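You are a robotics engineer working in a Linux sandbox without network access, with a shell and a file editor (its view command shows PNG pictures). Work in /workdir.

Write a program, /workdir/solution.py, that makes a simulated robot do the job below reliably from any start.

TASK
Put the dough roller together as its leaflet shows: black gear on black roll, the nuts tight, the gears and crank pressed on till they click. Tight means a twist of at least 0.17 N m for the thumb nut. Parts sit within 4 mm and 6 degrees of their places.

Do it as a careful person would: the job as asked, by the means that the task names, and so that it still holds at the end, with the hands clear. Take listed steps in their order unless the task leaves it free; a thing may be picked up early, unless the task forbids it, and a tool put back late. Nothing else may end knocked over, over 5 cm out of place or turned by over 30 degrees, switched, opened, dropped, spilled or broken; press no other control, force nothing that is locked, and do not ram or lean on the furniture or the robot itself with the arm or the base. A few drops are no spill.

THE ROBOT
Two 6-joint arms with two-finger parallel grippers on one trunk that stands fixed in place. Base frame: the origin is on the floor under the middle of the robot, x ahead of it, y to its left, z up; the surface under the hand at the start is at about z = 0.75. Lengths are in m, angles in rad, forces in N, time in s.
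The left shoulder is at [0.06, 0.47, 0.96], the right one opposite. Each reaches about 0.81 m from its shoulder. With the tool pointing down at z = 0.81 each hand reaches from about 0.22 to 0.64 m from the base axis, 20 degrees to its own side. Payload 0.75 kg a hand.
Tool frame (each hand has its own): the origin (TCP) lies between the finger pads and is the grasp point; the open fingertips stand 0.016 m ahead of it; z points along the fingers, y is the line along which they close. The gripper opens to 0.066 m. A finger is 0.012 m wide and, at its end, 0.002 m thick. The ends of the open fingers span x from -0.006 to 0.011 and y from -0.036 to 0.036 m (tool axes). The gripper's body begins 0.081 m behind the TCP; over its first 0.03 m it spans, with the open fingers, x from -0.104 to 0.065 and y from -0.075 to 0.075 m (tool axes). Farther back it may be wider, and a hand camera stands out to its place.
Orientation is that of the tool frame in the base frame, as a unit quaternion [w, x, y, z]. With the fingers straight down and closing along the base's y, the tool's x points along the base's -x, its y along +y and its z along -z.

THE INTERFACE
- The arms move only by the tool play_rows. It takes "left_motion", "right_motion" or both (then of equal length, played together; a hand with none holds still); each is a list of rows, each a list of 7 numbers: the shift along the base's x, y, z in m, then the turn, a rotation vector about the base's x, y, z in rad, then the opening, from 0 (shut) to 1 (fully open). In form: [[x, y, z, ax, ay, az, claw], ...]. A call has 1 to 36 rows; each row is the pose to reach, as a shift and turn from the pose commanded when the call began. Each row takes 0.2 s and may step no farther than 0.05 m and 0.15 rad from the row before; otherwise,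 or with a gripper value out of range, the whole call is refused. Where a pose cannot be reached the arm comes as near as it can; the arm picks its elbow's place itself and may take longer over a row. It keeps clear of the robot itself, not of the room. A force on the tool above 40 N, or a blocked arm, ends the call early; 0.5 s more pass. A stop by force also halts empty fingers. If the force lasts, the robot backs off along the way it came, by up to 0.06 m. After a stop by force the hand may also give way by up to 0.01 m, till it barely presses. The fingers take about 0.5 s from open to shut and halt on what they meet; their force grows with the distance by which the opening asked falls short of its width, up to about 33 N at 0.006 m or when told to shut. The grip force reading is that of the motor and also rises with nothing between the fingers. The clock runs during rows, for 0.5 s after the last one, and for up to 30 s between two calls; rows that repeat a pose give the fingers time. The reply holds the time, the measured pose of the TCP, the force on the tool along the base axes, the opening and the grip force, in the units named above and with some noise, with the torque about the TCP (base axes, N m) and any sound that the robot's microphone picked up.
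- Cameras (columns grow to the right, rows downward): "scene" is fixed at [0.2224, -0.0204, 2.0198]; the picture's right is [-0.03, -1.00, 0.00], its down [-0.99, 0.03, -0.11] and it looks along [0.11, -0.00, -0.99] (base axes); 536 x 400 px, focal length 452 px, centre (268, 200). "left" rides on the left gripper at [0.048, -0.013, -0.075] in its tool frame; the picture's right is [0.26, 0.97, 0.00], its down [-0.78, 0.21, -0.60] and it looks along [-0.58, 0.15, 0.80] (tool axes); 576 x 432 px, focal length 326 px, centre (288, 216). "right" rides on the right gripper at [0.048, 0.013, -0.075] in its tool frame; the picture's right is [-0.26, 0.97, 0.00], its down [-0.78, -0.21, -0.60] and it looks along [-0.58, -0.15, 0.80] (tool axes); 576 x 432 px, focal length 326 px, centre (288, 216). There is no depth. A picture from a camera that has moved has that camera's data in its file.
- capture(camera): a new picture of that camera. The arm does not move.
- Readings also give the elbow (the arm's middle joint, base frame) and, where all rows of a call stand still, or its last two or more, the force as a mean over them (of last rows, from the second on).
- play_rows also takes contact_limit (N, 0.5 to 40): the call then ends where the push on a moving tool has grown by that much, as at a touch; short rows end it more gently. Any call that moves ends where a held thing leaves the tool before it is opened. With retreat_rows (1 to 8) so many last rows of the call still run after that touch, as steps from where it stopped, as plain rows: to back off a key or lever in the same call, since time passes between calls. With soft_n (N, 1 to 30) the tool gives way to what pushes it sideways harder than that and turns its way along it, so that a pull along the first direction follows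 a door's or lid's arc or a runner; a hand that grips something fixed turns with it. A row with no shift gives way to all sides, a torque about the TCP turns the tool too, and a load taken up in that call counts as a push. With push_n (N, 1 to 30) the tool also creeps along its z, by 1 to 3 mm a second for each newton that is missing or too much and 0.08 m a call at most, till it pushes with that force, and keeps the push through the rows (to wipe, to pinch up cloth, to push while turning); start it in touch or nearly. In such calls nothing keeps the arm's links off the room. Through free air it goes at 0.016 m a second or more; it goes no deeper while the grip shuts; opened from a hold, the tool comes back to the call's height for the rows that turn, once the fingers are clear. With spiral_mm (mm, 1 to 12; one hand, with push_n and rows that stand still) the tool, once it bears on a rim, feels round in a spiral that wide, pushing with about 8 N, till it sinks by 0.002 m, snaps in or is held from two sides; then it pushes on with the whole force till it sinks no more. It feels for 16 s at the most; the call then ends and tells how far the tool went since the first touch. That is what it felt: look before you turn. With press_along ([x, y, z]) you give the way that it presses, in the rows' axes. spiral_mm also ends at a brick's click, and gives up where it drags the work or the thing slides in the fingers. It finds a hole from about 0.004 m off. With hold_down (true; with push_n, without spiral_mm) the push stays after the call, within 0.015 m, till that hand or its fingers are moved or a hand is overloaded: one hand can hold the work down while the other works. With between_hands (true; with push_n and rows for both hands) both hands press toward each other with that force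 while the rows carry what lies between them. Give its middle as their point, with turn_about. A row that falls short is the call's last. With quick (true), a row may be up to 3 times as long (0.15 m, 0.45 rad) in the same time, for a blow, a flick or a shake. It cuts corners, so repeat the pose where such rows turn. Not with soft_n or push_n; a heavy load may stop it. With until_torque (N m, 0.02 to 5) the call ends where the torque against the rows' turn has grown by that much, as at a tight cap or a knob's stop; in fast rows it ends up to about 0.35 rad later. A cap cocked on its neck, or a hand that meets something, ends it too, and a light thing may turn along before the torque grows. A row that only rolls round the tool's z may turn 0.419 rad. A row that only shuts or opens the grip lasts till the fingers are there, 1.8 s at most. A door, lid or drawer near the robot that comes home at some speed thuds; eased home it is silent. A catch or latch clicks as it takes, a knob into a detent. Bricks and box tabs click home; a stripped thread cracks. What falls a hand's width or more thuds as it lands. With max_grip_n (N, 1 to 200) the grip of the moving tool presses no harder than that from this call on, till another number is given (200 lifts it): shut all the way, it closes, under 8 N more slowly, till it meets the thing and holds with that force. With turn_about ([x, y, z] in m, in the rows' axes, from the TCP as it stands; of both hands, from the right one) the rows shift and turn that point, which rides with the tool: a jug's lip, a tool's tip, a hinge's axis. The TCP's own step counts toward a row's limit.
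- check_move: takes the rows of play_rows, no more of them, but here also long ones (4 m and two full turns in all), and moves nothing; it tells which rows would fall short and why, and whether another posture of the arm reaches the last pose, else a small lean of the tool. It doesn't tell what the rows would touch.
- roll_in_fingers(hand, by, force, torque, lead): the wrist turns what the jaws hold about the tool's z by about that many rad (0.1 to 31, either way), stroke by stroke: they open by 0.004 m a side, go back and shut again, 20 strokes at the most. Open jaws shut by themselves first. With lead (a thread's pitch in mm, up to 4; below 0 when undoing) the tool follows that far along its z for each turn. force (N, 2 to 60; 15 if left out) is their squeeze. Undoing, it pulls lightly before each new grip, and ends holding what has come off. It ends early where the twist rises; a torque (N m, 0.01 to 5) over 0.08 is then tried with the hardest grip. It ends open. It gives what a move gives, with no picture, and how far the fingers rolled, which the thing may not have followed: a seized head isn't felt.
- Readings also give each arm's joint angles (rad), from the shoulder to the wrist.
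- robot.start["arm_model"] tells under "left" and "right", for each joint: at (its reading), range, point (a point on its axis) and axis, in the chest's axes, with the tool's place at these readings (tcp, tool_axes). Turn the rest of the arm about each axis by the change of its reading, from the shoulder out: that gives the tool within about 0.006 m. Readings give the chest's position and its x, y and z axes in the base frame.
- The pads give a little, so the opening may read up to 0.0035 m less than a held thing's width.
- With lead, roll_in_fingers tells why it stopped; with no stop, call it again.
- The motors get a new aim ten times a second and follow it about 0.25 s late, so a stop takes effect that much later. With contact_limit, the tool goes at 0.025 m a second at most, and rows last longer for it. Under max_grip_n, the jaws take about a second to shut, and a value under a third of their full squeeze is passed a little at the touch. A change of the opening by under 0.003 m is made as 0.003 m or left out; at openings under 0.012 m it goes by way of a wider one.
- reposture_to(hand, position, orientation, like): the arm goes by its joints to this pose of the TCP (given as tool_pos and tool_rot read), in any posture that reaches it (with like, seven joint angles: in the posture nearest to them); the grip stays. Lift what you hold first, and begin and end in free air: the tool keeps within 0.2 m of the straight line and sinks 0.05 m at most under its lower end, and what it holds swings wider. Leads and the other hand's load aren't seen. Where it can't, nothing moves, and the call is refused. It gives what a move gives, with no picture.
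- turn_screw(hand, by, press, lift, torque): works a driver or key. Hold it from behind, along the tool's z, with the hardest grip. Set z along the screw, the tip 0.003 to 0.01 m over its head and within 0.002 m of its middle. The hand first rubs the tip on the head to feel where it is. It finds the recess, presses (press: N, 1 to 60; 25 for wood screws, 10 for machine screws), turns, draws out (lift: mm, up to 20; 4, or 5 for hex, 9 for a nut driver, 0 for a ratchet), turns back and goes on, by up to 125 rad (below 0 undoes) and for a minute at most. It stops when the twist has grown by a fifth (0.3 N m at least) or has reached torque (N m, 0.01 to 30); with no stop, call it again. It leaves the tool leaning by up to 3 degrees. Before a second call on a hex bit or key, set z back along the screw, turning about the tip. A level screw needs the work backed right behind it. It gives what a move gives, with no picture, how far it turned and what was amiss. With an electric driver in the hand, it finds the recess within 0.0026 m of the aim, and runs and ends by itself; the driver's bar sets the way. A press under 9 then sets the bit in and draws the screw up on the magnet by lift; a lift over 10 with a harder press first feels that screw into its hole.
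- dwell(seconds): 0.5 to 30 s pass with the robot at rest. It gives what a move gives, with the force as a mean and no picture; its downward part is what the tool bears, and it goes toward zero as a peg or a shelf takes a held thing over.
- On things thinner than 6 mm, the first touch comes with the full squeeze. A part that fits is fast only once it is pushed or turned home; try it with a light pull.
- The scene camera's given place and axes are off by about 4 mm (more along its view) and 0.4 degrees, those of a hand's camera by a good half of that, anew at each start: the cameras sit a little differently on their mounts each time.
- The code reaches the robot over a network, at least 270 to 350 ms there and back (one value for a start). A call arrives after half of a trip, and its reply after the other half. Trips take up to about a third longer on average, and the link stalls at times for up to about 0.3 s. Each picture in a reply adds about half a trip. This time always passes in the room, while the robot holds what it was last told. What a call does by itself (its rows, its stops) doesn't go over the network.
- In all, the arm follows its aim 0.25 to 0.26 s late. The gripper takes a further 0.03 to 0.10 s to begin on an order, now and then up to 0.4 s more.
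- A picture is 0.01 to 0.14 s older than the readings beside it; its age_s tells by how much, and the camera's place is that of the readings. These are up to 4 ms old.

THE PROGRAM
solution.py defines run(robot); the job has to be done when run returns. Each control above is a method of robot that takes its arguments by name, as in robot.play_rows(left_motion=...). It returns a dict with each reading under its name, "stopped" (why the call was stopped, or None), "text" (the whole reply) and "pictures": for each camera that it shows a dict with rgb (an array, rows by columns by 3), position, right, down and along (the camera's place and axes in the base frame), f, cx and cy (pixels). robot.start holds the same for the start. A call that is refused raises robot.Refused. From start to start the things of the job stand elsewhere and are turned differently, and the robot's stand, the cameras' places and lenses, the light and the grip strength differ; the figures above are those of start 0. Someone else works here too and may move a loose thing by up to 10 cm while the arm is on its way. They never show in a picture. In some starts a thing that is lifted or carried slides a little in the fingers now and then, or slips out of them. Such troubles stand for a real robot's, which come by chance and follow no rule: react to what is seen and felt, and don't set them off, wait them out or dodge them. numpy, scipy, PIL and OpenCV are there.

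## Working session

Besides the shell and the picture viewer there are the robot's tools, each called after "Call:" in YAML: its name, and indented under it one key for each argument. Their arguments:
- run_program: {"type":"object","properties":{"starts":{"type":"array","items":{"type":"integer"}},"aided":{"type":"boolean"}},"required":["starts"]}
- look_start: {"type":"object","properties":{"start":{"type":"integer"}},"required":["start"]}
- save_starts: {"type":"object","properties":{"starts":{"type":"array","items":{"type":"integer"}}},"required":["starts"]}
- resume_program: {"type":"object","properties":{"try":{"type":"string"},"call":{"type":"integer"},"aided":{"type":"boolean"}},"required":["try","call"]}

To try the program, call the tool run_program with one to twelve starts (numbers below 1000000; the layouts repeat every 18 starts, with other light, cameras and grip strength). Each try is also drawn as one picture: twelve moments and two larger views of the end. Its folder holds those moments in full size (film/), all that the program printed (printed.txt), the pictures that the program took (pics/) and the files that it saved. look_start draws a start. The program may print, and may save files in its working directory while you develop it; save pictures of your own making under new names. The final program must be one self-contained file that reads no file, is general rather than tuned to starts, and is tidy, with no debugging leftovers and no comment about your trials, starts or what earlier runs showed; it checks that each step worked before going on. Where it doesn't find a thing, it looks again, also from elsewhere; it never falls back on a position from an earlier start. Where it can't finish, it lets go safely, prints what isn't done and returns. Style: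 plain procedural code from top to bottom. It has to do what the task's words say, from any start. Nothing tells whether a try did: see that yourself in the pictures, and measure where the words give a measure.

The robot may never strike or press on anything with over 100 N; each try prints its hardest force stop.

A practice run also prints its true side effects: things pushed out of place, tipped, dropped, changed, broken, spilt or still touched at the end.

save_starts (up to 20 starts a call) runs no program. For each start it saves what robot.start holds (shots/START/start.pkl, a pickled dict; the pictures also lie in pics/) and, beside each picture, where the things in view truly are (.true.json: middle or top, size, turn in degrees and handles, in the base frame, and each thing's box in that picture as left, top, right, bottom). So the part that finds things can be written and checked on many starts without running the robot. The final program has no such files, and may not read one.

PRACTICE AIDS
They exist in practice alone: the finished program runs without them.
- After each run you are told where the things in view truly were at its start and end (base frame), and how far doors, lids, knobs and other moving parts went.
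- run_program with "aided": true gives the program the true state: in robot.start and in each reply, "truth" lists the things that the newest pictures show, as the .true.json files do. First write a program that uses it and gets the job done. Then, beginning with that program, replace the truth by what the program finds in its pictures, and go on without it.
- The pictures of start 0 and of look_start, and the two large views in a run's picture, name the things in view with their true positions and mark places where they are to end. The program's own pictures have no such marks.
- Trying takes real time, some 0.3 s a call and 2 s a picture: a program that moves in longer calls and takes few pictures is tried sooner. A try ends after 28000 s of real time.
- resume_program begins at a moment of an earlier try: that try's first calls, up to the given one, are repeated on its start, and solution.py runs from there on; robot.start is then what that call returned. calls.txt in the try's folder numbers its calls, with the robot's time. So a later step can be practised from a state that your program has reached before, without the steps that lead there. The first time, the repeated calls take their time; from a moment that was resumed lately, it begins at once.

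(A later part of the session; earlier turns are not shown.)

```bash
cd /workdir && cat src/50_finding.py src/45_calibration.py
```

```text
# ---------------------------------------------------------------- finding things on the table

SURE = 0.6
CELL = 0.003
MAP = np.stack(np.meshgrid(np.arange(0.2, 1.0, CELL), np.arange(-0.8, 0.65, CELL), [0.765], indexing='ij'), -1)[:, :, 0].astype(np.float32)


def things_named(*names):
    return [thing for thing in THINGS if thing['shape']['name'] in names]


def loose_things():
    return [thing for thing in THINGS if thing['state'] == 'loose']


def all_but(thing):
    return [other for other in THINGS if other is not thing]


def middle_of(thing):
    return apply(thing['T'], thing['shape']['middle'])


def lying_at(point, yaw):
    return poses(np.r_[point[:2], TABLE_Z], turns(2, yaw))


def floor_under(points, inset=0.0):
    """The height of the table, a board or the frame's base under each point. With an inset, the boards' rims don't count."""
    height = np.full(np.shape(points)[:-1], TABLE_Z)
    for thing in things_named('rack board', 'gear board', 'frame'):
        corner = thing['shape']['solids'][0].max((0, 1))
        height[np.all(np.abs(apply(inv(thing['T']), points)[..., :2]) < corner[:2] - inset, -1)] = TABLE_Z + corner[2]
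    return height


def heights_of(points):
    """How high the points of a lying thing are over what it lies on. One that seems to cut into a board's rim lies beside it."""
    heights = points[:, 2] - floor_under(points)
    return np.where(heights < -0.003, points[:, 2] - floor_under(points, 0.004), heights)


def upright_turn(up):
    """The turn that brings this direction of a shape upward."""
    axis = np.cross(up, EZ)
    return turn(unit(axis + 1e-9 * EX) * np.arctan2(norm(axis), up @ EZ))


def resting_turns(shape):
    """All the ways in which a loose thing may be turned."""
    ups = []
    for rest in shape['rests']:
        for tilt in np.radians((0,) + shape['tilts']):
            for a in np.linspace(0, 2 * np.pi, 1 if tilt == 0 else 8, endpoint=False):
                up = upright_turn(rest).T @ (np.sin(tilt) * np.cos(a), np.sin(tilt) * np.sin(a), np.cos(tilt))
                axis = shape['round_about']
                gaps = [norm(up - u) if axis is None else abs(np.arccos(up @ axis * 0.9999) - np.arccos(u @ axis * 0.9999)) for u in ups]
                gaps += [norm(up * (-1, -1, 1) - u) for u in ups if shape['twofold']]
                if min(gaps, default=1) > 0.7 * np.radians(shape['tilts'][0]):
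                    ups.append(up)
    yaws = turns(2, np.radians(np.arange(0, 360, shape['yaw_step'])))
    return np.concatenate([yaws @ upright_turn(up) for up in ups])


def resting_poses(shape, turned, eye, spot, floor):
    """The shape turned in these ways, resting on the floor, with its middle on the line from the eye to the spot."""
    heights = floor - ((shape['corners'] - shape['middle']) @ turned[:, 2].T).min(0)
    middles = eye + (spot - eye) * ((heights - eye[2]) / (spot[2] - eye[2]))[:, None]
    return poses(middles - turned @ shape['middle'], turned)


def lies_flat(shape, T):
    along = None if shape['round_about'] is None else T[2, :3] @ shape['round_about']
    return np.max(shape['rests'] @ T[2, :3]) > 0.99999 or (along is not None and abs(along) < 0.002)


def settled(shape, T):
    """The pose put right by what is known of lying things: they touch what they lie on, and mostly lie flat."""
    rest = shape['rests'][np.argmax(shape['rests'] @ T[2, :3])]
    if shape['round_about'] is not None and abs(T[2, :3] @ shape['round_about']) < 0.7:
        rest = unit(T[2, :3] * (1 - shape['round_about']))
    points = np.vstack([shape['corners'], shape['edge']])
    if rest @ T[2, :3] > np.cos(0.09) and np.ptp(apply(T, points)[:, 2] - heights_of(apply(T, points))) < 0.001:
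        T = nudged(T, np.r_[0, 0, 0, np.cross(T[:3, :3] @ rest, EZ)], apply(T, shape['middle']))
    height = heights_of(apply(T, points)).min()
    return shifted(T, -height * EZ) if -0.005 < height < 0.003 else T


def unexplained(view, colour, known):
    """Where the picture shows this colour (for steel: sharp edges) outside the things already known."""
    image, free = view['image'], without_leaflet(view)['free']
    if colour in ('steel', 'white'):
        slope = np.hypot(cv2.Sobel(image, cv2.CV_32F, 1, 0), cv2.Sobel(image, cv2.CV_32F, 0, 1)).mean(2) / 8
        share = cv2.dilate(edge_strength(slope / 2), np.ones((3, 3))) * cv2.dilate(colour_share(view, image, 'steel'), np.ones((3, 3)))
    else:
        share = colour_share(view, image, colour)
    for thing in known:
        for k, solid in enumerate(thing['shape']['solids']):
            corners = apply(thing['T'], solid)
            if thing['shape']['tint'] != 'wood':
                paint_over(view, free, corners.reshape(-1, 3), 3)
            elif colour in ('steel', 'white'):
                for side in range(4):
                    paint_over(view, free, (corners if k else corners[:, [side - 1, side]]).reshape(-1, 3), 3)
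    return share, free


def clues(views, shape, count, known, margin):
    """The spots on the table that look most like this kind of thing."""
    total, weight = 0, 0.02
    for view in views:
        share, free = unexplained(view, shape['tint'], known)
        uv, depth = project(view, MAP)
        rays = view['T'][:3, 3] - MAP
        sharpness = (pixels(free, uv) > 200) * (depth > 0.02) * np.minimum(MM * view['f'] / norm(rays), 1) * unit(rays)[..., 2] ** 4
        total, weight = total + sharpness * pixels(share, uv), weight + sharpness
    in_reach = np.min([norm(MAP - arm['shoulder']) for arm in ARMS.values()], 0) < 0.9
    evidence = (total / weight * on_table(MAP, margin) * in_reach).astype(np.float32)
    evidence = cv2.GaussianBlur(evidence, (0, 0), min(0.45 * shape['radius'], 0.05) / CELL)
    spots = []
    for _ in range(count):
        peak = np.unravel_index(evidence.argmax(), evidence.shape)
        if evidence[peak] > 0.04:
            spots.append(MAP[peak].astype(float))
            evidence[norm(MAP - MAP[peak]) < 0.9 * shape['radius'] + 0.005] = 0
    return spots


def on_table(points, margin):
    x, y = points[..., 0] - TABLE['near'], points[..., 1] - TABLE['right']
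    return (x > margin) & (x < TABLE['depth'] - margin) & (y > margin) & (y < TABLE['length'] - margin)


def best_views(views, spot, radius, count):
    """The views that show a spot best, each from another side than the ones before it."""
    around = spot + radius * np.c_[circle(0.8, sides=8), np.full(8, 0.2)]
    rays = [view['T'][:3, 3] - spot for view in views]
    merits = np.array([unblocked(view, around, things_named('frame', 'leaflet', 'cover')).mean() ** 2 * view['f'] / norm(ray) * unit(ray)[2]
                       for view, ray in zip(views, rays)])
    chosen = []
    while len(chosen) < count and merits.max(initial=0) > 20:
        k = merits.argmax()
        chosen.append(views[k])
        merits *= np.clip(norm(unit(rays) - unit(rays[k])) / 0.4, 0.3, 1)
        merits[k] = 0
    return chosen


def judge(views, shape, found, others):
    """Adds to a fit how well edges and colour bear it out."""
    shares = found['counts'] / max(found['counts'].sum(), 1)
    inside, beside = shares @ [colour_fit(view, shape, seen, others) for view, seen in zip(views, found['seen'])]
    colour = 0.4 + 0.6 * inside - 0.1 * beside if shape['tint'] == 'steel' else inside - 0.5 * beside
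    found['quality'] = (shares @ found['edges']) * (0.5 + 0.5 * colour) * min(1, found['counts'].sum() / 30)
    return found


def quality_of(found):
    return found['quality']


def rack_places(name):
    """Where on the boards this kind of thing is kept."""
    places = {'drive roll': [('rack board', (-26.3, -125.6, 29), 0)], 'idler roll': [('rack board', (-26.3, -63.6, 29), 0)],
              'white gear': [('gear board', (69, -5, 25), 0)], 'black gear': [('gear board', (129, -5, 25), 0)]}
    slots = [('rack board', (0, y, 8), yaw) for y in (35.2, 120.2) for yaw in (0, np.pi)] * (name in ('guard', 'chute'))
    return [things_named(board)[0]['T'] @ pose(np.array(place) * MM, turn(yaw * EZ)) for board, place, yaw in places.get(name, slots)]


def without_leaflet(view):
    """A copy of a view with the leaflet blanked out, as its drawings look much like parts."""
    free = view['free'].copy()
    for thing in things_named('leaflet'):
        corners = thing['shape']['corners']
        paint_over(view, free, apply(thing['T'], corners + 0.01 * np.sign(corners - thing['shape']['middle'])), 2)
    return dict(view, free=free)


def examine(views, shape, spot, reach, others, likely=()):
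    """The pose near a spot in which this kind of thing fits the views best. Of poses that fit alike, the one that explains more
    edges is taken, or the one that is turned like a likely pose. Over the frame a thing may lie high up."""
    views = best_views([without_leaflet(view) for view in views], spot, shape['radius'], 4)
    if not views:
        return dict(quality=0)
    if 'turned' not in shape:
        shape['turned'] = resting_turns(shape)
        shape['flat'] = shape['turned'][(shape['turned'][:, 2] @ shape['rests'].T).max(1) > 0.9999]
    floor, likely = floor_under(spot[None])[0], list(likely) + rack_places(shape['name'])
    floors = np.unique(floor_under(spot + np.c_[circle(shape['radius'], sides=8), np.zeros(8)]))
    lifts = [0] + [0.055] * int(floor > BOARD_Z + 0.001)
    guesses = [T for T in likely if norm((apply(T, shape['middle']) - spot)[:2]) < 0.05]
    for view, count in zip(views, (4, 3)):
        eye = view['T'][:3, 3]
        for turned, level, wanted in [(shape['turned'], floor + lift, count) for lift in lifts] + [(shape['flat'], level, 1) for level in floors]:
            for _, T in scan(view, shape, resting_poses(shape, turned, eye, spot, level), reach, wanted):
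                guesses.append(resting_poses(shape, T[None, :3, :3], eye, apply(T, shape['middle']), level)[0])

    def refined(T, views, reaches):
        found = judge(views, shape, fit(views, shape, T, belief([0.01] * 3 + [0.25] * 3), reaches, others, 1.5), others)
        corners = apply(found['T'], shape['corners'])
        height = heights_of(corners).min()
        skin = apply(found['T'], shape['skin'][::5])
        shared = [np.mean(depth_outside(other['shape'], apply(inv(other['T']), skin)) < 0.001) for other in others
                  if 'board' not in other['shape']['name'] and other['shape']['name'] != 'frame' and norm(middle_of(other) - spot) < 0.1]
        found['quality'] *= np.interp(height, (-0.012, -0.005, 0.012 + 2 * lifts[-1], 0.04 + 2 * lifts[-1]), (0.87, 1, 1, 0.7))
        found['quality'] *= np.interp(corners[:, 2].min() - TABLE_Z, (-0.012, -0.005), (0.7, 1))
        found['quality'] *= np.interp(max(shared, default=0), (0.15, 0.4), (1, 0.4))
        found['quality'] *= np.interp(room_gap(corners + 0.05 * EZ).min(), (-0.03, -0.018), (0.4, 1))
        found['quality'] *= np.interp(max(in_sight(view, skin).mean() for view in views), (0.3, 0.7), (0.5, 1))
        familiar = sum(norm(difference(aligned(shape, found['T'], T), T)[3:]) < 0.5 for T in likely)
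        return dict(found, merit=found['quality'] * np.sqrt(found['counts'].sum()) * (1 + 0.04 * familiar))
    fits = []
    for found in sorted([refined(T, views[:3], (9, 6, 4, 3)) for T in guesses], key=lambda found: -found['merit']):
        fits += [found] * all(mismatch(shape, found['T'], other['T']) > 0.002 for other in fits)
    return dict(max([refined(found['T'], views, (5, 4, 3, 2)) for found in fits[:3]], key=lambda found: found['merit']), views=views)


def find(views, name, wanted=1, others=THINGS):
    """The best places for so many things of a kind."""
    shape, fits = KINDS[name], []
    racked = [apply(T, shape['middle']) for T in rack_places(name)[::2]]
    for spot in racked + clues(views, shape, wanted + 4, others, 0.022 if shape['tint'] == 'steel' else 0.006):
        if sum(found['quality'] > SURE for found in fits) >= wanted:
            break
        reach = 0.008 + 0.4 * shape['radius']
        found = examine(views, shape, spot, reach, others)
        if 0.25 < found['quality'] < SURE:
            found = max(found, examine(views, shape, apply(found['T'], shape['middle']), reach, others), key=quality_of)
        twins = [f for f in fits if found['quality'] > 0 and norm(apply(f['T'], shape['middle']) - apply(found['T'], shape['middle'])) < 0.015]
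        if found['quality'] > max([f['quality'] for f in twins], default=0):
            fits = [f for f in fits if all(f is not twin for twin in twins)] + [found]
    return sorted(fits, key=quality_of, reverse=True)[:wanted]


def find_table(views):
    """The table's near edge and its right end, where the wall is: the lines across which the pictures change most."""
    def line_score(points, across):
        total, count = 0, 1
        for view in views:
            a, b = (pixels(view['image'], project(view, points + s * across)[0]).astype(np.float32) for s in (-1, 1))
            seen = in_sight(view, points - across) & in_sight(view, points + across) & (norm(points - view['T'][:3, 3]) < (0.7 if view['arm'] else 3))
            total, count = total + np.sum(seen * edge_strength(norm(a - b) / 5), 1), count + seen.sum(1)
        return total / (count + 20)
    xs, ys = np.arange(0.2, 0.42, MM), np.arange(-0.8, -0.55, MM)
    near = line_score(np.stack(np.broadcast_arrays(xs[:, None], np.linspace(-0.58, 0.4, 100), TABLE_Z), -1), 0.002 * EX)
    TABLE['near'] = xs[cv2.blur(near, (1, 3)).argmax()]
    ends = np.stack(np.broadcast_arrays(TABLE['near'] + np.linspace(0.02, 0.7, 70), ys[:, None], TABLE_Z), -1)
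    right = line_score(ends, 0.002 * EY) + line_score(ends + TABLE['length'] * EY, 0.002 * EY)
    TABLE['right'] = ys[cv2.blur(right, (1, 3)).argmax()]


def find_landmark(scene, name, spot, reach, yaws):
    """Finds a big thing that stands flat on the table, near a spot of the scene picture."""
    shape = KINDS[name]
    guesses = lying_at(spot, np.radians(np.arange(-90 - yaws, -89 + yaws, shape['yaw_step'])))
    fits = []
    for _, T in scan(scene, shape, guesses, reach, 3):
        T = resting_poses(shape, T[None, :3, :3], scene['T'][:3, 3], apply(T, shape['middle']), TABLE_Z)[0]
        T = lying_at(T[:3, 3], np.arctan2(T[1, 0], T[0, 0]))
        fits.append(judge([scene], shape, fit([scene], shape, T, belief(LYING_FLAT), (7, 5, 3, 2), doubt=3), ()))
    found = max(fits, key=quality_of)
    THINGS.append(dict(shape=shape, T=found['T'], state='fixed', quality=found['quality']))
    return THINGS[-1]


# ---------------------------------------------------------------- calibration

LYING_FLAT = [0.05, 0.05, 0.3 * MM, 0.0005, 0.0005, 0.3]


def find_mount(arm, views):
    """Finds where the camera sits on its gripper, from the outline of the fingers in the mean of some pictures."""
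    tips = make_shape(mirrored([KINDS['finger']['solids'][0] + EY * views[0]['width'] / 2], 1), 1)
    image = np.mean([view['image'] for view in views], 0, np.float32)
    view = dict(views[0], image=image, T=arm['mount'], free=np.full(views[0]['size'], 255, np.uint8), spread=(1e-5, 1e-4), blur=0.01)
    view['free'][260:] = view['free'][:, :4] = view['free'][:, -4:] = 0
    index, outline = edges_in_view(view, tips, np.eye(4), ())
    index = index[outline & (tips['edge'][index, 2] > -0.028)]
    edge, eye = tips['edge'][index], arm['mount'][:3, 3]
    outward = unit(np.cross(tips['tangent'][index], eye - edge)) * 0.7 * MM
    outward *= np.sign(np.sum(outward * tips['sides'][index].sum(1), 1))[:, None]
    shifts = (np.indices((13, 9, 13)).reshape(3, -1).T - (6, 4, 6)) * 1.2 * MM
    outside, inside = (pixels(image.mean(2), project(view, edge + s * outward + shifts[:, None])[0]) for s in (1, -1))
    contrast = np.mean(np.clip(outside - inside, -30, 30) * (inside > 0), 1)
    found = fit([view], tips, pose(shifts[contrast.argmax()]), belief([0.003] * 3 + [0.003] * 3), (6, 4, 3, 2))
    arm['mount'] = inv(found['T']) @ arm['mount']
    for view in views:
        place_view(view)


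def sightings_of(thing, views, found, least=0.3):
    return [dict(thing=thing, view=view, in_camera=inv(view['T']) @ seen, information=information)
            for view, seen, information, edges, count in zip(views, found['seen'], found['informations'], found['edges'], found['counts'])
            if edges > least and count > 25]


def calibrate(sightings, views):
    """Adjusts both arms' errors, the scene camera and the landmarks' poses till all sightings agree."""
    landmarks = list({id(s['thing']): s['thing'] for s in sightings}.values())
    slots = {id(thing): 54 + 6 * k for k, thing in enumerate(landmarks)}
    for tolerance in (1e5, 1e3, 100, 20, 10, 10):
        spreads = np.r_[CALIBRATION_SPREAD, CALIBRATION_SPREAD, 0.004, 0.004, 0.008, [0.007] * 3, LYING_FLAT * len(landmarks)]
        levels = [np.r_[0, 0, t['T'][2, 3] - TABLE_Z, np.cross(EZ, t['T'][:3, 2])] for t in landmarks]
        H = np.diag(spreads ** -2)
        g = -H @ np.concatenate([ARMS['left']['calibration'], ARMS['right']['calibration'], SCENE_CALIBRATION] + levels)
        for s in sightings:
            view, arm, J = s['view'], s['view']['arm'], np.zeros((6, len(g)))
            if arm:
                q = view['joints'][arm['hand']]
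                tool, load = tool_pose(arm, q), gravity_load(arm, q)
                seen = tool @ arm['mount'] @ s['in_camera']
                by_joint, first = jacobian(arm, q + joint_error(arm, q), seen[:3, 3]), 12 + 12 * arm['side']
                J[:, first:first + 24] = np.c_[by_joint, by_joint * load, by_joint * np.tanh(load / 0.05),
                                               lever(tool[:3, 3], seen[:3, 3]) @ np.kron(np.eye(2), tool[:3, :3])]
            else:
                seen = nudged(view['given'], SCENE_CALIBRATION) @ s['in_camera']
                J[:, 48:54] = lever(view['T'][:3, 3], seen[:3, 3])
            J[:, slots[id(s['thing'])] + np.arange(6)] = -np.eye(6)
            gap = difference(s['thing']['T'], seen)
            W = s['information'] @ np.linalg.inv(np.eye(6) + camera_doubt(view, seen[:3, 3]) @ s['information'])
            s['misfit'] = gap @ W @ gap
            W /= 1 + s['misfit'] / tolerance
            H += J.T @ W @ J
            g += J.T @ W @ gap
        x = np.linalg.solve(H, g)
        ARMS['left']['calibration'] += x[:24]
        ARMS['right']['calibration'] += x[24:48]
        SCENE_CALIBRATION[:] += x[48:54]
        for thing in landmarks:
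            thing['T'] = nudged(thing['T'], x[slots[id(thing)]:][:6])
    for view in views:
        place_view(view)


def sight_frame(frame, view):
    """Finds the frame in a picture whose camera's pose is only roughly known."""
    eye, middle = view['T'][:3, 3], apply(frame['T'], frame['shape']['middle'])
    guesses = np.array([nudged(frame['T'], np.r_[(middle - eye) * farther, unit(middle - eye) * roll], middle)
                        for roll in np.linspace(-0.15, 0.15, 9) for farther in (-0.08, -0.04, 0, 0.04, 0.08)])
    fits = [fit([view], frame['shape'], T, belief([0.02] * 3 + [0.06] * 3), (9, 7, 5, 4, 3, 2))
            for _, T in scan(view, frame['shape'], guesses, 0.08, 3)]
    return sightings_of(frame, [view], max(fits, key=lambda found: found['edges'][0]))
```

```bash
cd /workdir && cat src/85_frame.py src/75_handling.py
```

```text
# ---------------------------------------------------------------- bringing the frame within reach

STUDS = np.array([(x, y, 0.114) for x in (-0.0701, 0.0701) for y in (-0.0441, 0.0441)])
FOOTPRINT = np.array([(x, y, 0) for x in np.linspace(-0.125, 0.125, 26) for y in np.linspace(-0.075, 0.075, 16)])


def working_place():
    """The place nearest to the frame's own from which each stud can be reached with a hand pointing straight down,
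    and which leaves room for a hand between the frame and the robot."""
    T = frame_pose()
    xs, ys, yaws = np.meshgrid(np.arange(TABLE['near'] + 0.06, T[0, 3] + 0.005, 0.005), T[1, 3] + np.arange(-0.09, 0.091, 0.005),
                               np.arctan2(T[1, 0], T[0, 0]) + np.radians(np.arange(-12, 12.1, 2)))
    places = poses(np.c_[xs.ravel(), ys.ravel(), np.full(xs.size, T[2, 3])], turns(2, yaws.ravel()))

    def placed(points):
        return points @ np.swapaxes(places[:, :3, :3], 1, 2) + places[:, None, :3, 3]
    reach = np.min([norm(placed(STUDS)[..., :2] - arm['shoulder'][:2]) for arm in ARMS.values()], 0).max(1)
    outline = placed(FOOTPRINT[[0, 7, 15, -16, -8, -1]])
    cost = norm(places[:, :3, 3] - T[:3, 3]) + 0.1 * np.abs(yaws.ravel() + np.pi / 2) + 300 * np.maximum(reach - 0.555, 0) ** 2
    cost += 3 * np.maximum(TABLE['near'] + 0.004 - outline[..., 0].min(1), 0) + 2 * np.maximum(0.39 - xs.ravel(), 0)
    for board in things_named('rack board', 'gear board'):
        gaps = (np.abs(apply(inv(board['T']), outline)[..., :2]) - board['shape']['solids'][0].max((0, 1))[:2]).max(-1).min(1)
        cost += 30 * np.maximum(0.012 - gaps, 0)
    return places[cost.argmin()]


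def between_poses(A, B, count):
    return np.array([nudged(A, difference(B, A) * share) for share in np.linspace(0, 1, count)])


def corridor_to(place):
    return np.vstack([apply(T, FOOTPRINT) for T in between_poses(frame_pose(), place, 4)])


def frame_holds(place):
    """A grasp on the frame for each hand that suits the whole way to the place, with the hands clear of each other."""
    frame = things_named('frame')[0]
    cloud, stops, options = obstacles(frame), between_poses(frame['T'], place, 3), []
    for arm in ARMS.values():
        options.append([])
        for grasp in grasps_of(frame['shape']):
            stances = [stance(arm, T @ grasp['tools'][0], grasp, -0.002 * EZ, cloud) for T in stops]
            if all(q is not None for _, q in stances) and np.abs(stances[0][1] - stances[-1][1]).max() < 1.5:
                qs = np.array([q for _, q in stances])
                options[-1].append(dict(arm=arm, grasp=grasp, q=qs[0], cost=grasp['cost'] + np.mean([cost for cost, _ in stances]),
                                        balls=arm_balls(arm, qs + joint_error(arm, qs))))
    pairs = [(a, b) for a in options[0] for b in options[1] if a['grasp']['point'][0] < 0 < b['grasp']['point'][0]
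             and (norm(a['balls'][0][:, :, None] - b['balls'][0][:, None]) - a['balls'][1] - a['balls'][1][:, None]).min() > 0.015]
    if not pairs:
        raise Setback('no way to hold the frame')
    return min(pairs, key=lambda pair: pair[0]['cost'] + pair[1]['cost'])


def put_aside(thing, keep_out, ups=None):
    """Moves a loose part to a free spot away from some points."""
    inspect(thing)
    grasps, cloud = grasps_of(thing['shape']), obstacles(thing)
    start, goal = site(thing['T'], way_out(thing), grasps), staging(thing['shape'], grasps, cloud, keep_out, ups)
    holds = cheapest_way(start, None, goal, grasps, cloud)[1]
    if not holds:
        return push_free(thing)
    pick(thing, holds[0])
    set_down(holds[0]['arm'], holds[1])


def drag(holds, place):
    """Slides the frame to a place with both hands."""
    frame, arms = things_named('frame')[0], [hold['arm'] for hold in holds]
    for arm, hold in zip(arms, holds):
        arm['claw'] = hold['grasp']['opening'] / OPEN
        on_frame = hold['grasp']['tools'][0]
        travel(arm, straight(arm, backed(frame['T'] @ on_frame, STAND_OFF), 0.02, hold['q'])[-1])
        tool = frame_seen(look(arm['hand'])) @ on_frame
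        glide(arm, backed(tool, 0.02), within=0.0015)
        glide(arm, tool, 0.005, 0.002)
    if all([grip(arm, hold['grasp']) for arm, hold in zip(arms, holds)]):
        start, lead = frame['T'], np.zeros(6)
        seats = [inv(start) @ tool_of(arm) for arm in arms]
        before = np.array([apply(tool_of(arm), (0, 0, 0.01)) for arm in arms])
        for _ in range(12):
            change = difference(place, frame['T'])
            note('  drag', change * [1000, 1000, 1000, 57, 57, 57], lead[:3] * 1000, [NOW['read'][h + '_contact_force'] for h in ARMS])  #dev
            if norm(change[:2]) < 0.003 and abs(change[5]) < 0.025:
                break
            goal = nudged(frame['T'], change * min(1, 0.05 / norm(change[:2])))
            stops = between_poses(frame['T'], nudged(goal, lead), 12)[1:]
            paths = {arm['hand']: aims_along(arm, [nearest_posture(arm, T @ on_frame, arm['q']) for T in stops])[0] for arm, on_frame in zip(arms, seats)}
            stopped = play(paths)['stopped']
            after = np.array([apply(tool_of(arm), (0, 0, 0.01)) for arm in arms])
            spin = np.cross(unit(before[1] - before[0]), unit(after[1] - after[0]))[2]
            frame['T'] = nudged(start, np.r_[(after - before).mean(0) * (1, 1, 0), 0, 0, np.arcsin(spin)], before.mean(0))
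            lead = np.clip(lead + 0.8 * difference(goal, frame['T']), -np.array([0.025, 0.015, 0, 0, 0, 0.1]), [0.025, 0.015, 0, 0, 0, 0.1])
            if stopped:
                break
        play({arm['hand']: [resting_aim(arm, arm['q'])] * 2 for arm in arms})
    for arm, hold in zip(arms, holds):
        let_go(arm, hold['grasp']['opening'])


def refit_frame():
    """Measures the frame anew with both hands' cameras and adds the pictures to their calibration."""
    frame, views = things_named('frame')[0], []
    for arm in ARMS.values():
        views += close_views(arm, apply(frame['T'], STUDS * (1, 1, 0.6)), 3, ())
    for reaches in ((16, 12, 8, 6, 4, 3), (4, 3, 2)):
        found = fit(views, frame['shape'], frame['T'], belief(LYING_FLAT), reaches, all_but(frame), 3)
        move_frame(found['T'])
        new = sightings_of(frame, views, found)
        calibrate(SIGHTINGS + new, views)
    note('frame refit', found['edges'], np.array([s['misfit'] for s in new]), truth_error(frame['shape'], frame['T']))  #dev
    SIGHTINGS.extend(new)


def forget_frame():
    """What was seen of the frame so far still calibrates the arms, but no longer tells where the frame is."""
    frame = things_named('frame')[0]
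    before = dict(frame)
    SIGHTINGS[:] = [dict(s, thing=before) if s['thing'] is frame else s for s in SIGHTINGS]


def find_frame_again():
    for arm in ARMS.values():
        park(arm)
    forget_frame()
    scene = look('scene')
    move_frame(find_landmark(scene, 'frame', clues([scene], KINDS['frame'], 1, (), 0.07)[0], 0.06, 44)['T'])
    THINGS.pop()
    refit_frame()


def bring_frame_near():
    """Clears one part out of the frame's way or, once that is done or can't be done, drags the frame."""
    place = working_place()
    corridor = corridor_to(place)
    for thing in lying_on(corridor[:, :2], 0.012):
        if apply(inv(frame_pose()), middle_of(thing))[1] < 0.06 and thing.get('in the way', 0) < 3:
            thing['in the way'] = thing.get('in the way', 0) + 1
            return put_aside(thing, np.vstack([corridor + shift for shift in (0.03 * EY, -0.03 * EY, -0.08 * EX)]))
    holds = frame_holds(place)
    forget_frame()
    drag(holds, place)
    refit_frame()


# ---------------------------------------------------------------- picking up and putting down

def sight(thing):
    """Looks once more at a part that the hand is about to take. Returns its pose as this hand sees it from here."""
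    shape, views, others = thing['shape'], thing['views'], all_but(thing)
    if thing.get('started') and shape['name'] == 'tray':
        return frame_seen(views[-1]) @ inv(frame_pose()) @ thing['T']
    lean = 0.004 if lies_flat(shape, thing['T']) else 0.05
    found = fit(views, shape, thing['T'], belief([0.004] * 3 + [lean, lean, 0.1]), (10, 7, 5, 3, 2), others, 1.8)
    last = judge(views[-1:], shape, dict(counts=found['counts'][-1:], edges=found['edges'][-1:], seen=found['seen'][-1:]), others)
    note('  sight', round(last['quality'], 2), found['counts'][-1], difference(found['seen'][-1], thing['T'])[:3] * 1000)  #dev
    snap('sight', views[-1:], shape, found['seen'][-1:])  #dev
    if last['quality'] < 0.3 or mismatch(shape, found['seen'][-1], thing['T']) > 0.012:
        raise Setback(f"the {shape['name']} is not where it was")
    return aligned(shape, found['seen'][-1], thing['T'])


def grip(arm, grasp):
    """Shuts the fingers and checks that they have met something as wide as the grasp."""
    set_fingers(arm, 0, 2)
    note('  grip', round(arm['width'] * 1000, 1), 'of', round(grasp['width'] * 1000, 1))  #dev
    return np.clip(grasp['width'] - 0.005, 0.3 * grasp['width'], 0.78 * grasp['width']) < arm['width'] < grasp['width'] + 0.004


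def let_go(arm, opening):
    """Eases the arm, opens the fingers and draws the hand back."""
    thing, arm['held'] = arm['held'], None
    if thing:
        thing.update(T=tool_of(arm) @ thing['in hand'], state='loose', views=[])
    play({arm['hand']: aims_along(arm, arm['q'], 0)[0]})
    set_fingers(arm, opening, 2)
    tools = np.array([backed(tool_of(arm), share * STAND_OFF) for share in (1, 0.7, 0.4, 0.2)])
    rooms = np.where(np.isfinite(postures(arm, tools)).any((1, 2)), hand_room(tools, opening, obstacles()), -1)
    glide(arm, tools[np.minimum(rooms, 0.003).argmax()], 0.008)


def approach(thing, hold):
    """Brings the open hand round a part, steered by its camera. Returns the part's pose as the hand last saw it."""
    arm, grasp, shape = hold['arm'], hold['grasp'], thing['shape']
    on_part, T = inv(thing['T']) @ hold['tool'], thing['T']
    park(other_arm(arm))
    arm['claw'] = grasp['opening'] / OPEN
    travel(arm, straight(arm, backed(hold['tool'], STAND_OFF), 0.02, hold['q'])[-1])
    near = 0.004 + min(0.02, np.max(TIP - apply(inv(on_part), shape['corners'])[:, 2]))
    for distance in (near + 0.004, near):
        thing['views'] = thing['views'][-3:] + [look(arm['hand'])]
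        T = sight(thing)
        tool = T @ on_part
        if distance > near:
            glide(arm, backed(tool, distance))
        else:
            line_up(arm, backed(tool, distance), tool[:3, 3], tool[:3, 2], 0.02, max(0.0005, (grasp['opening'] - grasp['width']) / 12))
    low = room_gap(apply(hold['tool'], hand_points(grasp['opening'])[:8])).min() < 0.0012
    glide(arm, shifted(tool, -0.004 * EZ * low), 0.005, None if low else 0.0012)
    for _ in range(2):
        if low and tool_of(arm)[2, 3] > tool[2, 3] + 0.0025:
            note('  lower', difference(tool_of(arm), tool)[:3] * 1000)  #dev
            follow(arm, straight(arm, shifted(tool, -0.004 * EZ), 0.003), 0.3, force=-1.5 * EZ)
    note('  at grasp', difference(tool_of(arm), tool)[:3] * 1000, 'low' * int(low))  #dev
    return T


def centred(tool, T, grasp):
    """The part's pose in tool axes once the shutting fingers have squared it between them."""
    in_hand = inv(tool) @ T
    planned = inv(grasp['tools'][0])
    point, axis = apply(in_hand, grasp['point']), in_hand[:3, :3] @ planned[1, :3]
    return nudged(in_hand, np.r_[-point[1] * EY, np.cross(axis, EY)], point)


def has_lost(arm):
    return arm['width'] < max(arm['held']['gripped'] - 0.0045, 0.4 * arm['held']['gripped'])


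def check_grip(arm):
    """Notices if the fingers have lost what they held."""
    thing = arm['held']
    if thing and has_lost(arm):
        T = tool_of(arm) @ thing['in hand']
        corners = apply(T, thing['shape']['corners'])
        thing.update(state='loose', started=False, views=[], T=shifted(T, -EZ * (corners[:, 2] - floor_under(corners)).min()))
        thing.pop('way', None)
        thing['grasp']['cost'] += 1
        arm['held'] = None
        raise Setback(f"the {thing['shape']['name']} has slipped out of the fingers")


def is_blinded(arm):
    """A held tray or chute fills the picture of the hand's camera with bare metal."""
    return arm['held']['shape']['name'] in ('tray', 'chute')


def see_held(arm, view):
    """Finds the held part's pose in the fingers. It is taken to lie as it was gripped unless the picture clearly says otherwise;
    the bigger the change, the clearer it has to be, and a big one leaves the pose in doubt."""
    check_grip(arm)
    thing, tool = arm['held'], tool_pose(arm, view['joints'][arm['hand']])
    if is_blinded(arm):
        thing['T'] = tool @ thing['in hand']
        return
    shape, expected, pad = thing['shape'], tool @ thing['as gripped'], apply(tool, (0, 0, 0.01))
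    L, others = lever(expected[:3, 3], pad), all_but(thing)

    def fitted(slide, spin, spreads, reaches):
        guess = nudged(expected, np.r_[tool[:3, [0, 2]] @ slide, spin * tool[:3, 1]], pad)
        return judge([view], shape, fit([view], shape, guess, L.T @ belief(spreads, tool[:3, :3]) @ L, reaches, others, 0.05), others)

    def merit(slid):
        return slid['quality'] - min(8 * mismatch(shape, slid['T'], found['T']), 0.12)
    found = fitted((0, 0), 0, [0.001, 0.0003, 0.001, 0.005, 0.006, 0.005], (9, 6, 4, 3, 2))
    poor = int(found['quality'] < 0.9 * thing.get('held quality', 0.62))
    fits = [fitted((0, 0), spin, [0.002, 0.0004, 0.002, 0.04, 0.06, 0.03], (16, 11, 7, 4, 3, 2)) for spin in [0] + [0.1, -0.1, 0.25, -0.25] * poor]
    fits += [fitted(slide, 0, [0.003, 0.0004, 0.003, 0.01, 0.02, 0.01], (14, 10, 7, 4, 3, 2)) for slide in list(circle(0.006, sides=6)) * poor]
    slid = max(fits, key=merit)
    note('  held', round(found['quality'], 2), round(slid['quality'], 2), found['counts'], len(fits), *[difference(inv(tool) @ aligned(shape, f['T'], expected), thing['as gripped']) * [1000, 1000, 1000, 57, 57, 57] for f in (found, slid)], round(arm['width'] * 1000, 1))  #dev
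    if merit(slid) > max(found['quality'] + 0.03, 0.27):
        if mismatch(shape, slid['T'], found['T']) > 0.003:
            thing.update({'correction': np.eye(4), 'in doubt': True})
            note('  SLID', round(mismatch(shape, slid['T'], found['T']) * 1000, 1))  #dev
        found = slid
        thing['as gripped'] = inv(tool) @ aligned(shape, slid['T'], expected)
    snap('held', [view], shape, found['seen'], others)  #dev
    if found['quality'] > 0.25:
        thing['in hand'] = inv(tool) @ aligned(shape, found['T'], expected) @ thing['correction']
        thing['held quality'] = max(found['quality'], thing.get('held quality', 0.62) - 0.03)
    thing['T'] = tool @ thing['in hand']


def pick(thing, hold):
    arm, grasp = hold['arm'], hold['grasp']
    twin = inv(thing['T']) @ hold['T']
    T = approach(thing, hold) @ twin
    tool = tool_of(arm)
    if not grip(arm, grasp):
        grasp['cost'] += 0.5
        let_go(arm, grasp['opening'])
        raise Setback(f"the fingers missed the {thing['shape']['name']}")
    thing.pop('held quality', None)
    thing.update({'state': 'held', 'gripped': arm['width'], 'grasp': grasp, 'correction': np.eye(4), 'in doubt': False})
    thing.setdefault('first place', hold['T'])
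    thing['in hand'] = thing['as gripped'] = centred(tool, T, grasp)
    arm['held'] = thing
    glide(arm, shifted(tool_of(arm), -way_out(thing)), 0.006)
    thing.pop('way', None)
    see_held(arm, look(arm['hand']))


def tool_for(arm, T):
    return T @ inv(arm['held']['in hand'])


def carry_to(arm, T, like):
    """Carries the held part through free air to a pose and looks at it there."""
    travel(arm, nearest_posture(arm, tool_for(arm, T), like))
    view = look(arm['hand'])
    see_held(arm, view)
    return view


def set_down(arm, hold):
    """Stands the held part on the table."""
    thing = arm['held']
    thing.pop('way', None)
    carry_to(arm, shifted(hold['T'], 0.035 * EZ), hold['q'])
    glide(arm, tool_for(arm, shifted(hold['T'], 0.004 * EZ)), 0.008)
    for depth in (0.003, 0.006):
        goal = tool_for(arm, shifted(hold['T'], -depth * EZ))
        follow(arm, straight(arm, goal, 0.002))
        note('  down', depth, difference(tool_of(arm), goal)[:3] * 1000)  #dev
        if tool_of(arm)[2, 3] - goal[2, 3] > 0.002:
            break
    let_go(arm, thing['grasp']['opening'])
    thing['T'] = settled(thing['shape'], thing['T'])


def put_down(arm):
    """Frees the hand: stands the part on a free spot, puts a roll back on its rack or, failing all else, lays the part down as it hangs."""
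    thing, cloud, h = arm['held'], obstacles(), HANDS.index(arm['hand'])
    shape = thing['shape']
    grasps = [dict(thing['grasp'], tools=twins_of(shape) @ inv(thing['in hand']))]
    hanging = unit(np.vstack([-EZ, np.c_[circle(0.6, sides=4), -np.ones(4)]]) @ thing['in hand'][:3, :3])
    for ups in (None, shape['rests'], hanging):
        on_rack = 'roll' in shape['name'] and ups is None
        where = site(thing['first place'], -0.045 * EZ, grasps) if on_rack else staging(shape, grasps, cloud, ups=ups)
        for _ in range(3):
            hold = None
            while not hold and where['least'][:, h].min(initial=np.inf) < np.inf:
                hold = settle(where, where['least'][:, h, 0].argmin(), h, 0, grasps, cloud)
            if not hold:
                break
            try:
                return set_down(arm, hold)
            except Setback:
                note('  not put down', trouble())  #dev
                if not arm['held']:
                    return
                where['least'][norm(where['places'][:, :3, 3] - hold['T'][:3, 3]) < 0.03] = np.inf
```

```bash
cd /workdir && grep -n -B3 -A3 "robot's body" runs/033_start72/trace.txt | cut -c1-420 | head -40; cat src/55_clearance.py; sed -n 1,117p src/30_kinematics.py | grep -n "def set_up_arms" -A22
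```

```text
480-[1022 2143s cpu109 p207]   SLID 4.1
481-[1024 2148s cpu109 p208]   held 0.54 0.54 [135] 11 [ 0.01 -0.01 -0.08  0.01 -0.06  0.05] [-0.02 -0.19 -0.05  0.12 -0.15  0.48] 18.8
482-[1024 2148s cpu110 p208]   frame 0.54 0.52 [213] [-0.51  2.06  1.35  0.41 -0.07  0.1 ]
483:[1030 2164s cpu110 p209] play_rows None left hand out of reach, approached as far as the arm can: row 1 (row 1: the arm would meet the robot's body; short by 0.003 m and 0.0 rad)
484:[1031 2166s cpu110 p209] reposture_to stopped (left hand): the force on the tool passed its limit at 40 N (the readings are from after the stop) (hand on the robot's body); the commanded pose is now the measured one stopped (left hand): the force on the tool passed its limit at 40 N (the readings are from after the stop) (hand on the robot's body); the commanded pose is now the measured one
485-[1034 2174s cpu111 p210]   held 0.52 0.52 [135] 11 [ 0.01 -0.03 -0.1   0.02 -0.07  0.06] [ 0.01 -0.27  0.    0.17  0.06  0.67] 18.8
486-[1034 2174s cpu111 p210]   frame 0.72 0.45 [239] [ 0.44  0.07 -0.13  0.1  -0.01 -0.03]
487-[1034 2174s cpu111 p210]   frame 0.58 0.52 [188] [-0.67  3.39  1.54  0.35 -0.01  0.24]


# ---------------------------------------------------------------- keeping clear of things

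TIP = 0.0166
OPEN = 0.066
# A finger's section at some places along the tool's z: z, x from, x to, y from, y to (y counted from half the opening).
FINGER = np.array([(-81, -21, 21, 3, 24), (-58.1, -21, 21, 3, 24), (-58, -32, 28, 6, 30), (-45, -32, 28, 6, 30),
                   (-30, -20.9, 16.9, 5.4, 24.3), (16.6, -1.7, 8.1, 0, 1.64)]) * MM
BODY = np.array([[(-42, -75, -110), (25, 75, -81)], [(25, -36, -110), (66, 36, -72)], [(-104, -35, -152), (40, 35, -98)],
                 [(-34, -34, -215), (34, 34, -110)]]) * MM


def hand_points(width):
    """Points on the fingers (the first 48) and on the gripper's body, in tool axes."""
    fingers = [(x, s * (y + width / 2), row[0]) for row in FINGER[::-1] for s in (1, -1) for x in row[1:3] for y in row[3:]]
    shares = np.indices((3, 3, 2)).reshape(3, -1).T / (2, 2, 1)
    return np.vstack([fingers] + [low + shares * (high - low) for low, high in BODY])


def hand_gap(points, width):
    """About how far each point (tool axes) lies from the gripper. The body counts as a little bigger than it is."""
    x, y, z = points[..., 0], np.abs(points[..., 1]) - width / 2, points[..., 2]
    x0, x1, y0, y1 = (np.interp(z, FINGER[:, 0], FINGER[:, k]) for k in range(1, 5))
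    gap = np.maximum.reduce([0.93 * (x0 - x), 0.97 * (x - x1), y0 - y, 0.9 * (y - y1), z - TIP, FINGER[0, 0] - z])
    for low, high in BODY:
        gap = np.minimum(gap, np.maximum(low - points, points - high).max(-1) - 0.003)
    return gap


def room_gap(points):
    """How far points lie from the table, the boards, the wall, the leaflet and the robot's own platform and mast."""
    x, y, z = points[..., 0], points[..., 1], points[..., 2]
    gap = np.minimum.reduce([z - floor_under(points), y - TABLE['right'] - 0.002, np.maximum(x - 0.182, z - 0.845), np.maximum(x + 0.06, np.abs(y) - 0.15)])
    for thing in things_named('leaflet'):
        gap = np.minimum(gap, depth_outside(thing['shape'], apply(inv(thing['T']), points).reshape(-1, 3)).reshape(gap.shape) - 0.012)
    return gap


def cloud_of(shape):
    """Points about 3 mm apart on a shape, without the flat top of a board."""
    if 'cloud' not in shape:
        points = np.vstack([shape['edge'], shape['skin']])
        points = points[points[:, 2] > {'rack board': 8.1 * MM, 'gear board': 8.1 * MM, 'frame': 11.6 * MM}.get(shape['name'], -1)]
        shape['cloud'] = points[np.unique(np.floor(points / 0.003), axis=0, return_index=True)[1]]
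    return shape['cloud']


def obstacles(*ignored):
    """Points on all things that stand or lie on the table."""
    return np.vstack([np.zeros((1, 3))] + [apply(thing['T'], cloud_of(thing['shape'])) for thing in THINGS if thing['state'] != 'held'
                                           and thing['shape']['name'] != 'leaflet' and all(thing is not other for other in ignored)])


def other_arm(arm):
    return ARMS['left' if arm['hand'] == 'right' else 'right']


def nearby(cloud, points, margin):
    return cloud[np.all((cloud > points.min(0) - margin) & (cloud < points.max(0) + margin), 1)]


def hand_room(tools, width, cloud, enough=0.03):
    """The least gap between the gripper and the things round it, at each tool pose. The fingertips may come closest."""
    placed = hand_points(width) @ np.swapaxes(tools[:, :3, :3], 1, 2) + tools[:, None, :3, 3]
    gaps = (room_gap(placed) + np.r_[[0.003] * 8, [0] * 40, [-0.004] * 72]).min(1)
    for k in range(len(tools) if len(cloud) else 0):
        gaps[k] = min(gaps[k], hand_gap(apply(inv(tools[k]), nearby(cloud, placed[k], enough)), width).min(initial=enough))
    return gaps


def arm_room(arm, qs, alone=False):
    """The least gap between the arm's links and the room or the robot itself, at each posture."""
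    balls, radii = arm_balls(arm, qs + joint_error(arm, qs))
    gaps = (room_gap(balls[:, 3:14]) - radii[3:14]).min(1)
    own = np.maximum(norm(balls[:, 13:, :2] - arm['shoulder'][:2]) - 0.11, balls[:, 13:, 2] - 1.02) - radii[13:]
    gaps = np.minimum(gaps, own.min(1))
    if not alone:
        other = other_arm(arm)
        theirs = arm_balls(other, other['q'] + joint_error(other, other['q']))[0]
        gaps = np.minimum(gaps, (norm(balls[:, :, None] - theirs) - radii - radii[:, None]).min((1, 2)))
    return gaps


def clearance(arm, qs, width, cloud):
    """The least gap at each posture between the arm, with what it holds, and all else. A load has to stay over the table."""
    qs, load = np.reshape(qs, (-1, 6)), other_arm(arm)['held']
    tools = tool_pose(arm, qs)
    if load:
        cloud = np.vstack([cloud, apply(load['T'], cloud_of(load['shape']))])
    gaps = np.minimum(hand_room(tools, width, cloud), arm_room(arm, qs))
    if arm['held']:
        shape = arm['held']['shape']
        for k, T in enumerate(tools @ arm['held']['in hand']):
            corners = apply(T, shape['corners'])
            gaps[k] = min(gaps[k], room_gap(corners).min(), apply(T, shape['middle'])[0] - TABLE['near'] + 0.01,
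                          depth_outside(shape, apply(inv(T), nearby(cloud, corners, 0.03)[::3])).min(initial=0.03))
    return gaps


def joint_line(a, b, step=0.06):
    return a + np.linspace(0, 1, int(np.abs((b - a) * (1, 1, 1, 0.6, 0.6, 0.4)).max() / step) + 2)[:, None] * (b - a)


def route(arm, goal, width):
    """Corners of a way through free air, by joints, from where the arm is to the goal; None if there is none."""
    cloud, start = obstacles(), arm['q']
    ends = clearance(arm, [start, goal], width, cloud) - 0.002

    def is_free(a, b):
        qs = joint_line(a, b)
        needed = np.minimum(0.022, np.min(ends + 0.04 * norm((qs[:, None] - [start, goal])[..., :5]), 1))
        return all(np.all(clearance(arm, qs[k::4], width, cloud) > needed[k::4]) for k in (2, 0, 1, 3) if k < len(qs))
    if is_free(start, goal):
        return [goal]
    rng = np.random.default_rng(0)
    raised = np.array([0, -1, 0.3, 0, 0.3, 0])
    for amount in (0.15, 0.3, 0.5):
        for corners in ([(start + goal) / 2 + amount * raised], [start + amount * raised, goal + amount * raised]):
            corners = list(np.clip(corners, LOW + 0.15, HIGH - 0.08)) + [goal]
            if all(is_free(a, b) for a, b in zip([start] + corners, corners)):
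                return corners
    trees = [[start]], [[goal]]
    for attempt in range(150):
        mine, theirs = trees[attempt % 2], trees[1 - attempt % 2]
        branch = mine[rng.integers(len(mine))]
        corner = np.clip(branch[-1] + rng.uniform(0, 0.4) * raised + rng.normal(0, rng.uniform(0.05, 0.5), 6), LOW + 0.15, HIGH - 0.08)
        if is_free(branch[-1], corner):
            mine.append(branch + [corner])
            for other in sorted(theirs, key=lambda b: norm(b[-1] - corner))[:2]:
                if is_free(corner, other[-1]):
                    way = mine[-1] + other[::-1]
                    return (way[::-1] if attempt % 2 else way)[1:]
    return None
112:def set_up_arms(start):
113-    for hand, s in (('left', -1), ('right', 1)):
114-        u, _, v = np.linalg.svd([[-0.2565 * s, -0.7754, -0.577], [0.9665, -0.2055 * s, -0.1533 * s], [0, -0.597, 0.8022]])
115-        ARMS[hand] = dict(hand=hand, side=s, shoulder=np.array([0.06, -0.47 * s, 0.96]), calibration=np.zeros(24),
116-                          mount=pose((0.0476, 0.0128 * s, -0.0745), u @ v), held=None, aim=None, claw=1.0, trim=np.zeros((2, 6)))
117-    take_readings(start)
```

```bash
cd /workdir && grep -h "would meet" runs/03[0-3]_start*/trace.txt runs/02[5-9]_start*/trace.txt | cut -c1-260 | head -20; echo; grep -ho "(row [0-9]*: [^;)]*" runs/03[0-3]_start*/trace.txt | sed 's/row [0-9]*//' | sort | uniq -c; cat dev/hooks.py | head -80; cat dev/full.py
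```

```text
[1030 2164s cpu110 p209] play_rows None left hand out of reach, approached as far as the arm can: row 1 (row 1: the arm would meet the robot's body; short by 0.003 m and 0.0 rad)
[1052 2150s cpu109 p200] play_rows None right hand out of reach, approached as far as the arm can: row 14 (row 14: the arm would meet the robot's body; short by 0.012 m and 0.035 rad)
[1838 4041s cpu242 p353] play_rows None left hand out of reach, approached as far as the arm can: row 2 (row 2: the arm would meet the robot's body; short by 0.004 m and 0.0 rad)
[1841 4048s cpu242 p353] play_rows None left hand out of reach, approached as far as the arm can: row 3 (row 3: the arm would meet the robot's body; short by 0.004 m and 0.0 rad)

      6 (: the arm can't take that pose from this posture
      1 (: the arm would meet the robot's body


# ======== dev hooks
import pickle, time, traceback, sys
np.set_printoptions(precision=2, suppress=True, linewidth=170)
LOGF = open('log.pkl', 'wb'); TR = open('trace.txt', 'w', buffering=1); NOW = dict(clock=0, calls=0, pics=0, read=None, truth=None)
def note(*a): print(f"[{NOW['calls']} {NOW['clock']:.0f}s cpu{time.process_time():.0f} p{NOW['pics']}]", *a, file=TR)
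def keep(**d): pickle.dump(d, LOGF); LOGF.flush()
def state():
    return dict(arms={h: {k: v for k, v in a.items() if k not in ('held', 'sample view')} for h, a in ARMS.items()}, scene=SCENE_CALIBRATION.copy(), table=dict(TABLE), casts=dict(CASTS),
                things=[dict({k: v for k, v in t.items() if k not in ('shape', 'views', 'taken from')}, name=t['shape']['name']) for t in THINGS], held={h: [t is a['held'] for t in THINGS] for h, a in ARMS.items()},
                steps=[next((k for k, t in enumerate(THINGS) if t is step['thing']), None) for step in STEPS], done=[step['done'] for step in STEPS])
class Spy:
    def __init__(s, r): s.r = r; s.Refused = r.Refused; s.start = r.start; NOW['read'] = r.start
    def __getattr__(s, name):
        def f(**kw):
            NOW['calls'] += 1
            try: r = getattr(s.r, name)(**kw)
            except s.Refused as e: NOW['calls'] -= 1; note('REFUSED', name, e, kw.get('like'), ARMS[kw['hand']]['q'] if 'hand' in kw else ''); raise
            if r.get('truth'): NOW['truth'] = r['truth']
            if name == 'capture':
                p = dict(r['pictures'][kw['camera']]); p['rgb'] = cv2.imencode('.png', p['rgb'])[1]
                keep(cam=kw['camera'], pic=p, read={k: v for k, v in NOW['read'].items() if k not in ('pictures', 'arm_model', 'truth')}, truth=r.get('truth'), state=state(), call=NOW['calls'], where=[f.name for f in traceback.extract_stack()[-7:-1]])
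                NOW['pics'] += 1
            else:
                NOW['read'] = r; NOW['clock'] = r['clock']
                extra = [l for l in r['text'].split('\n') if not l.startswith(('left_', 'right_', 'clock', 'chest', 'left joints allow', 'right joints allow', 'stops so far')) and l.strip()]
                if r['stopped'] or extra or name not in ('play_rows', 'reposture_to'): note(name, r['stopped'], ' | '.join(extra)[:400])
                NOW['extra'] = extra
            return r
        return f
def begin(robot):
    LINK['robot'] = r = Spy(robot)
    if 'BLOB' in globals():
        import base64, zlib
        s = pickle.loads(zlib.decompress(base64.b64decode(BLOB))); NOW['calls'] = s['call']; s = s['state']
        start = r.dwell(seconds=0.5); set_up_arms(dict(start, pictures={h: r.capture(camera=h)['pictures'][h] for h in ('left', 'right')}))
        SCENE_CALIBRATION[:] = s['scene']; TABLE.update(s['table']); CASTS.update(s['casts'])
        for t in s['things']: THINGS.append(dict(t, shape=KINDS[t['name']], views=[]))
        for h, a in ARMS.items():
            a.update(s['arms'][h]); a['aim'] = None
            a['held'] = next((t for t, k in zip(THINGS, s['held'][h]) if k), None)
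        take_readings(start)
        for h, a in ARMS.items():
            w = a['width']; a['width'] = OPEN; a['sample view'] = dict(look(h), image=None); a['width'] = w
        for step, k in zip(STEPS, s.get('steps', [])): step['thing'] = None if k is None else THINGS[k]
        for step, k in zip(STEPS, s.get('done', [])): step['done'] = k
    else: set_up_arms(robot.start)
def run(robot):
    begin(robot)
    try: experiment(robot)
    except BaseException: note(traceback.format_exc()); print('EXC', traceback.format_exc().split('\n')[-2][:150])
    keep(cam='state', state=state())
NAMES={'frame':'roller frame','tray':'flour catcher','guard':'finger guard','chute':'feed chute','block':'bearing block','bar':'clamp bar','cover':'gear cover','nut':'thumb nut','white gear':'white roll gear','black gear':'black roll gear','drive roll':'drive roll','idler roll':'idler roll','crank':'crank'}
TRUTH = {}; SNAPS = []
def truth_of(name, c):
    tt = [t for t in (NOW['truth'] or []) if NAMES[name] in t['name']]
    return min(tt, key=lambda t: norm(c - t['centre'])) if tt else None
def truth_error(shape, T):
    c = apply(T, shape['middle']); t = truth_of(shape['name'], c)
    return f"at {np.round(c * 1000)} up {T[2, :3]}" + (f" err {np.round((c - t['centre']) * 1000)} tilt {t.get('tilt')}" if t else '')
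def truth_seat(step):
    f = truth_of('frame', np.zeros(3)); c = apply(frame_pose() @ step['T'], KINDS[step['name']]['middle']); t = truth_of(step['name'], c)
    if not (f and t): return None
    F = pose(np.array(f['centre']) * (1, 1, 0) + 0.75 * EZ, frame_pose()[:3, :3])
    return np.round((apply(inv(F), t['centre']) - apply(step['T'], KINDS[step['name']]['middle'])) * 1000, 1), t.get('tilt'), t.get('turn')
def snap(tag, views, shape, seen, others=()):
    for view, T in zip(views, seen):
        im = (255 * (np.clip((view['image'] / 15.) ** 2 - 8, 0, 255) / 255) ** 0.8).astype(np.uint8)
        idx = edges_in_view(view, shape, T, others)[0]
        keep(cam='snap', tag=tag + ' ' + shape['name'], call=NOW['calls'], jpg=cv2.imencode('.jpg', im, [cv2.IMWRITE_JPEG_QUALITY, 88])[1], uv=project(view, apply(T, shape['edge'][idx]))[0].astype(np.float32))
def pic(tag, hand):
    v = look(hand); im = (255 * (np.clip((v['image'] / 15.) ** 2 - 8, 0, 255) / 255) ** 0.8).astype(np.uint8)
    keep(cam='snap', tag=tag, call=NOW['calls'], jpg=cv2.imencode('.jpg', im, [cv2.IMWRITE_JPEG_QUALITY, 88])[1], uv=np.zeros((0, 2))); return v
def in_frame(arm): return apply(inv(frame_pose()), tool_of(arm)[:3, 3]) * 1000
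def felt(arm): r = NOW['read']; h = arm['hand']; return f"F {r[h + '_contact_force']} T {r[h + '_torque']} w {r[h + '_gripper_width']} g {r[h + '_grasp_force']}"
def truths(name): return [(np.round(np.array(t['centre']) * 1000, 1), {k: v for k, v in t.items() if k not in ('centre', 'name', 'size', 'box', 'boxes', 'top')}) for t in NOW['truth'] or [] if NAMES[name] in t['name']]
FORCE_SECOND = []
def where(arm, T, way):
    P = tool_of(arm) @ arm['held']['in hand']; d = difference(inv(frame_pose()) @ P, inv(frame_pose()) @ T) * 1000
def experiment(robot):
    if 'BLOB' not in globals(): get_ready()
    for name in dict.fromkeys(step['name'] for step in STEPS):
        steps = [step for step in STEPS if step['name'] == name]
        if not keep_trying(lambda: work_on([step for step in steps if not step['done']]), lambda: all(step['done'] for step in steps) or NOW['clock'] > 4700, 14 + 3 * len(steps)):
            note('GIVEN UP', name)
            if name in ('block', 'idler roll', 'drive roll', 'bar') or any(arm['held'] for arm in ARMS.values()): break
    for arm in ARMS.values(): park(arm)
    print('not done', [step['name'] for step in STEPS if not step['done']], round(NOW['clock']))
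```

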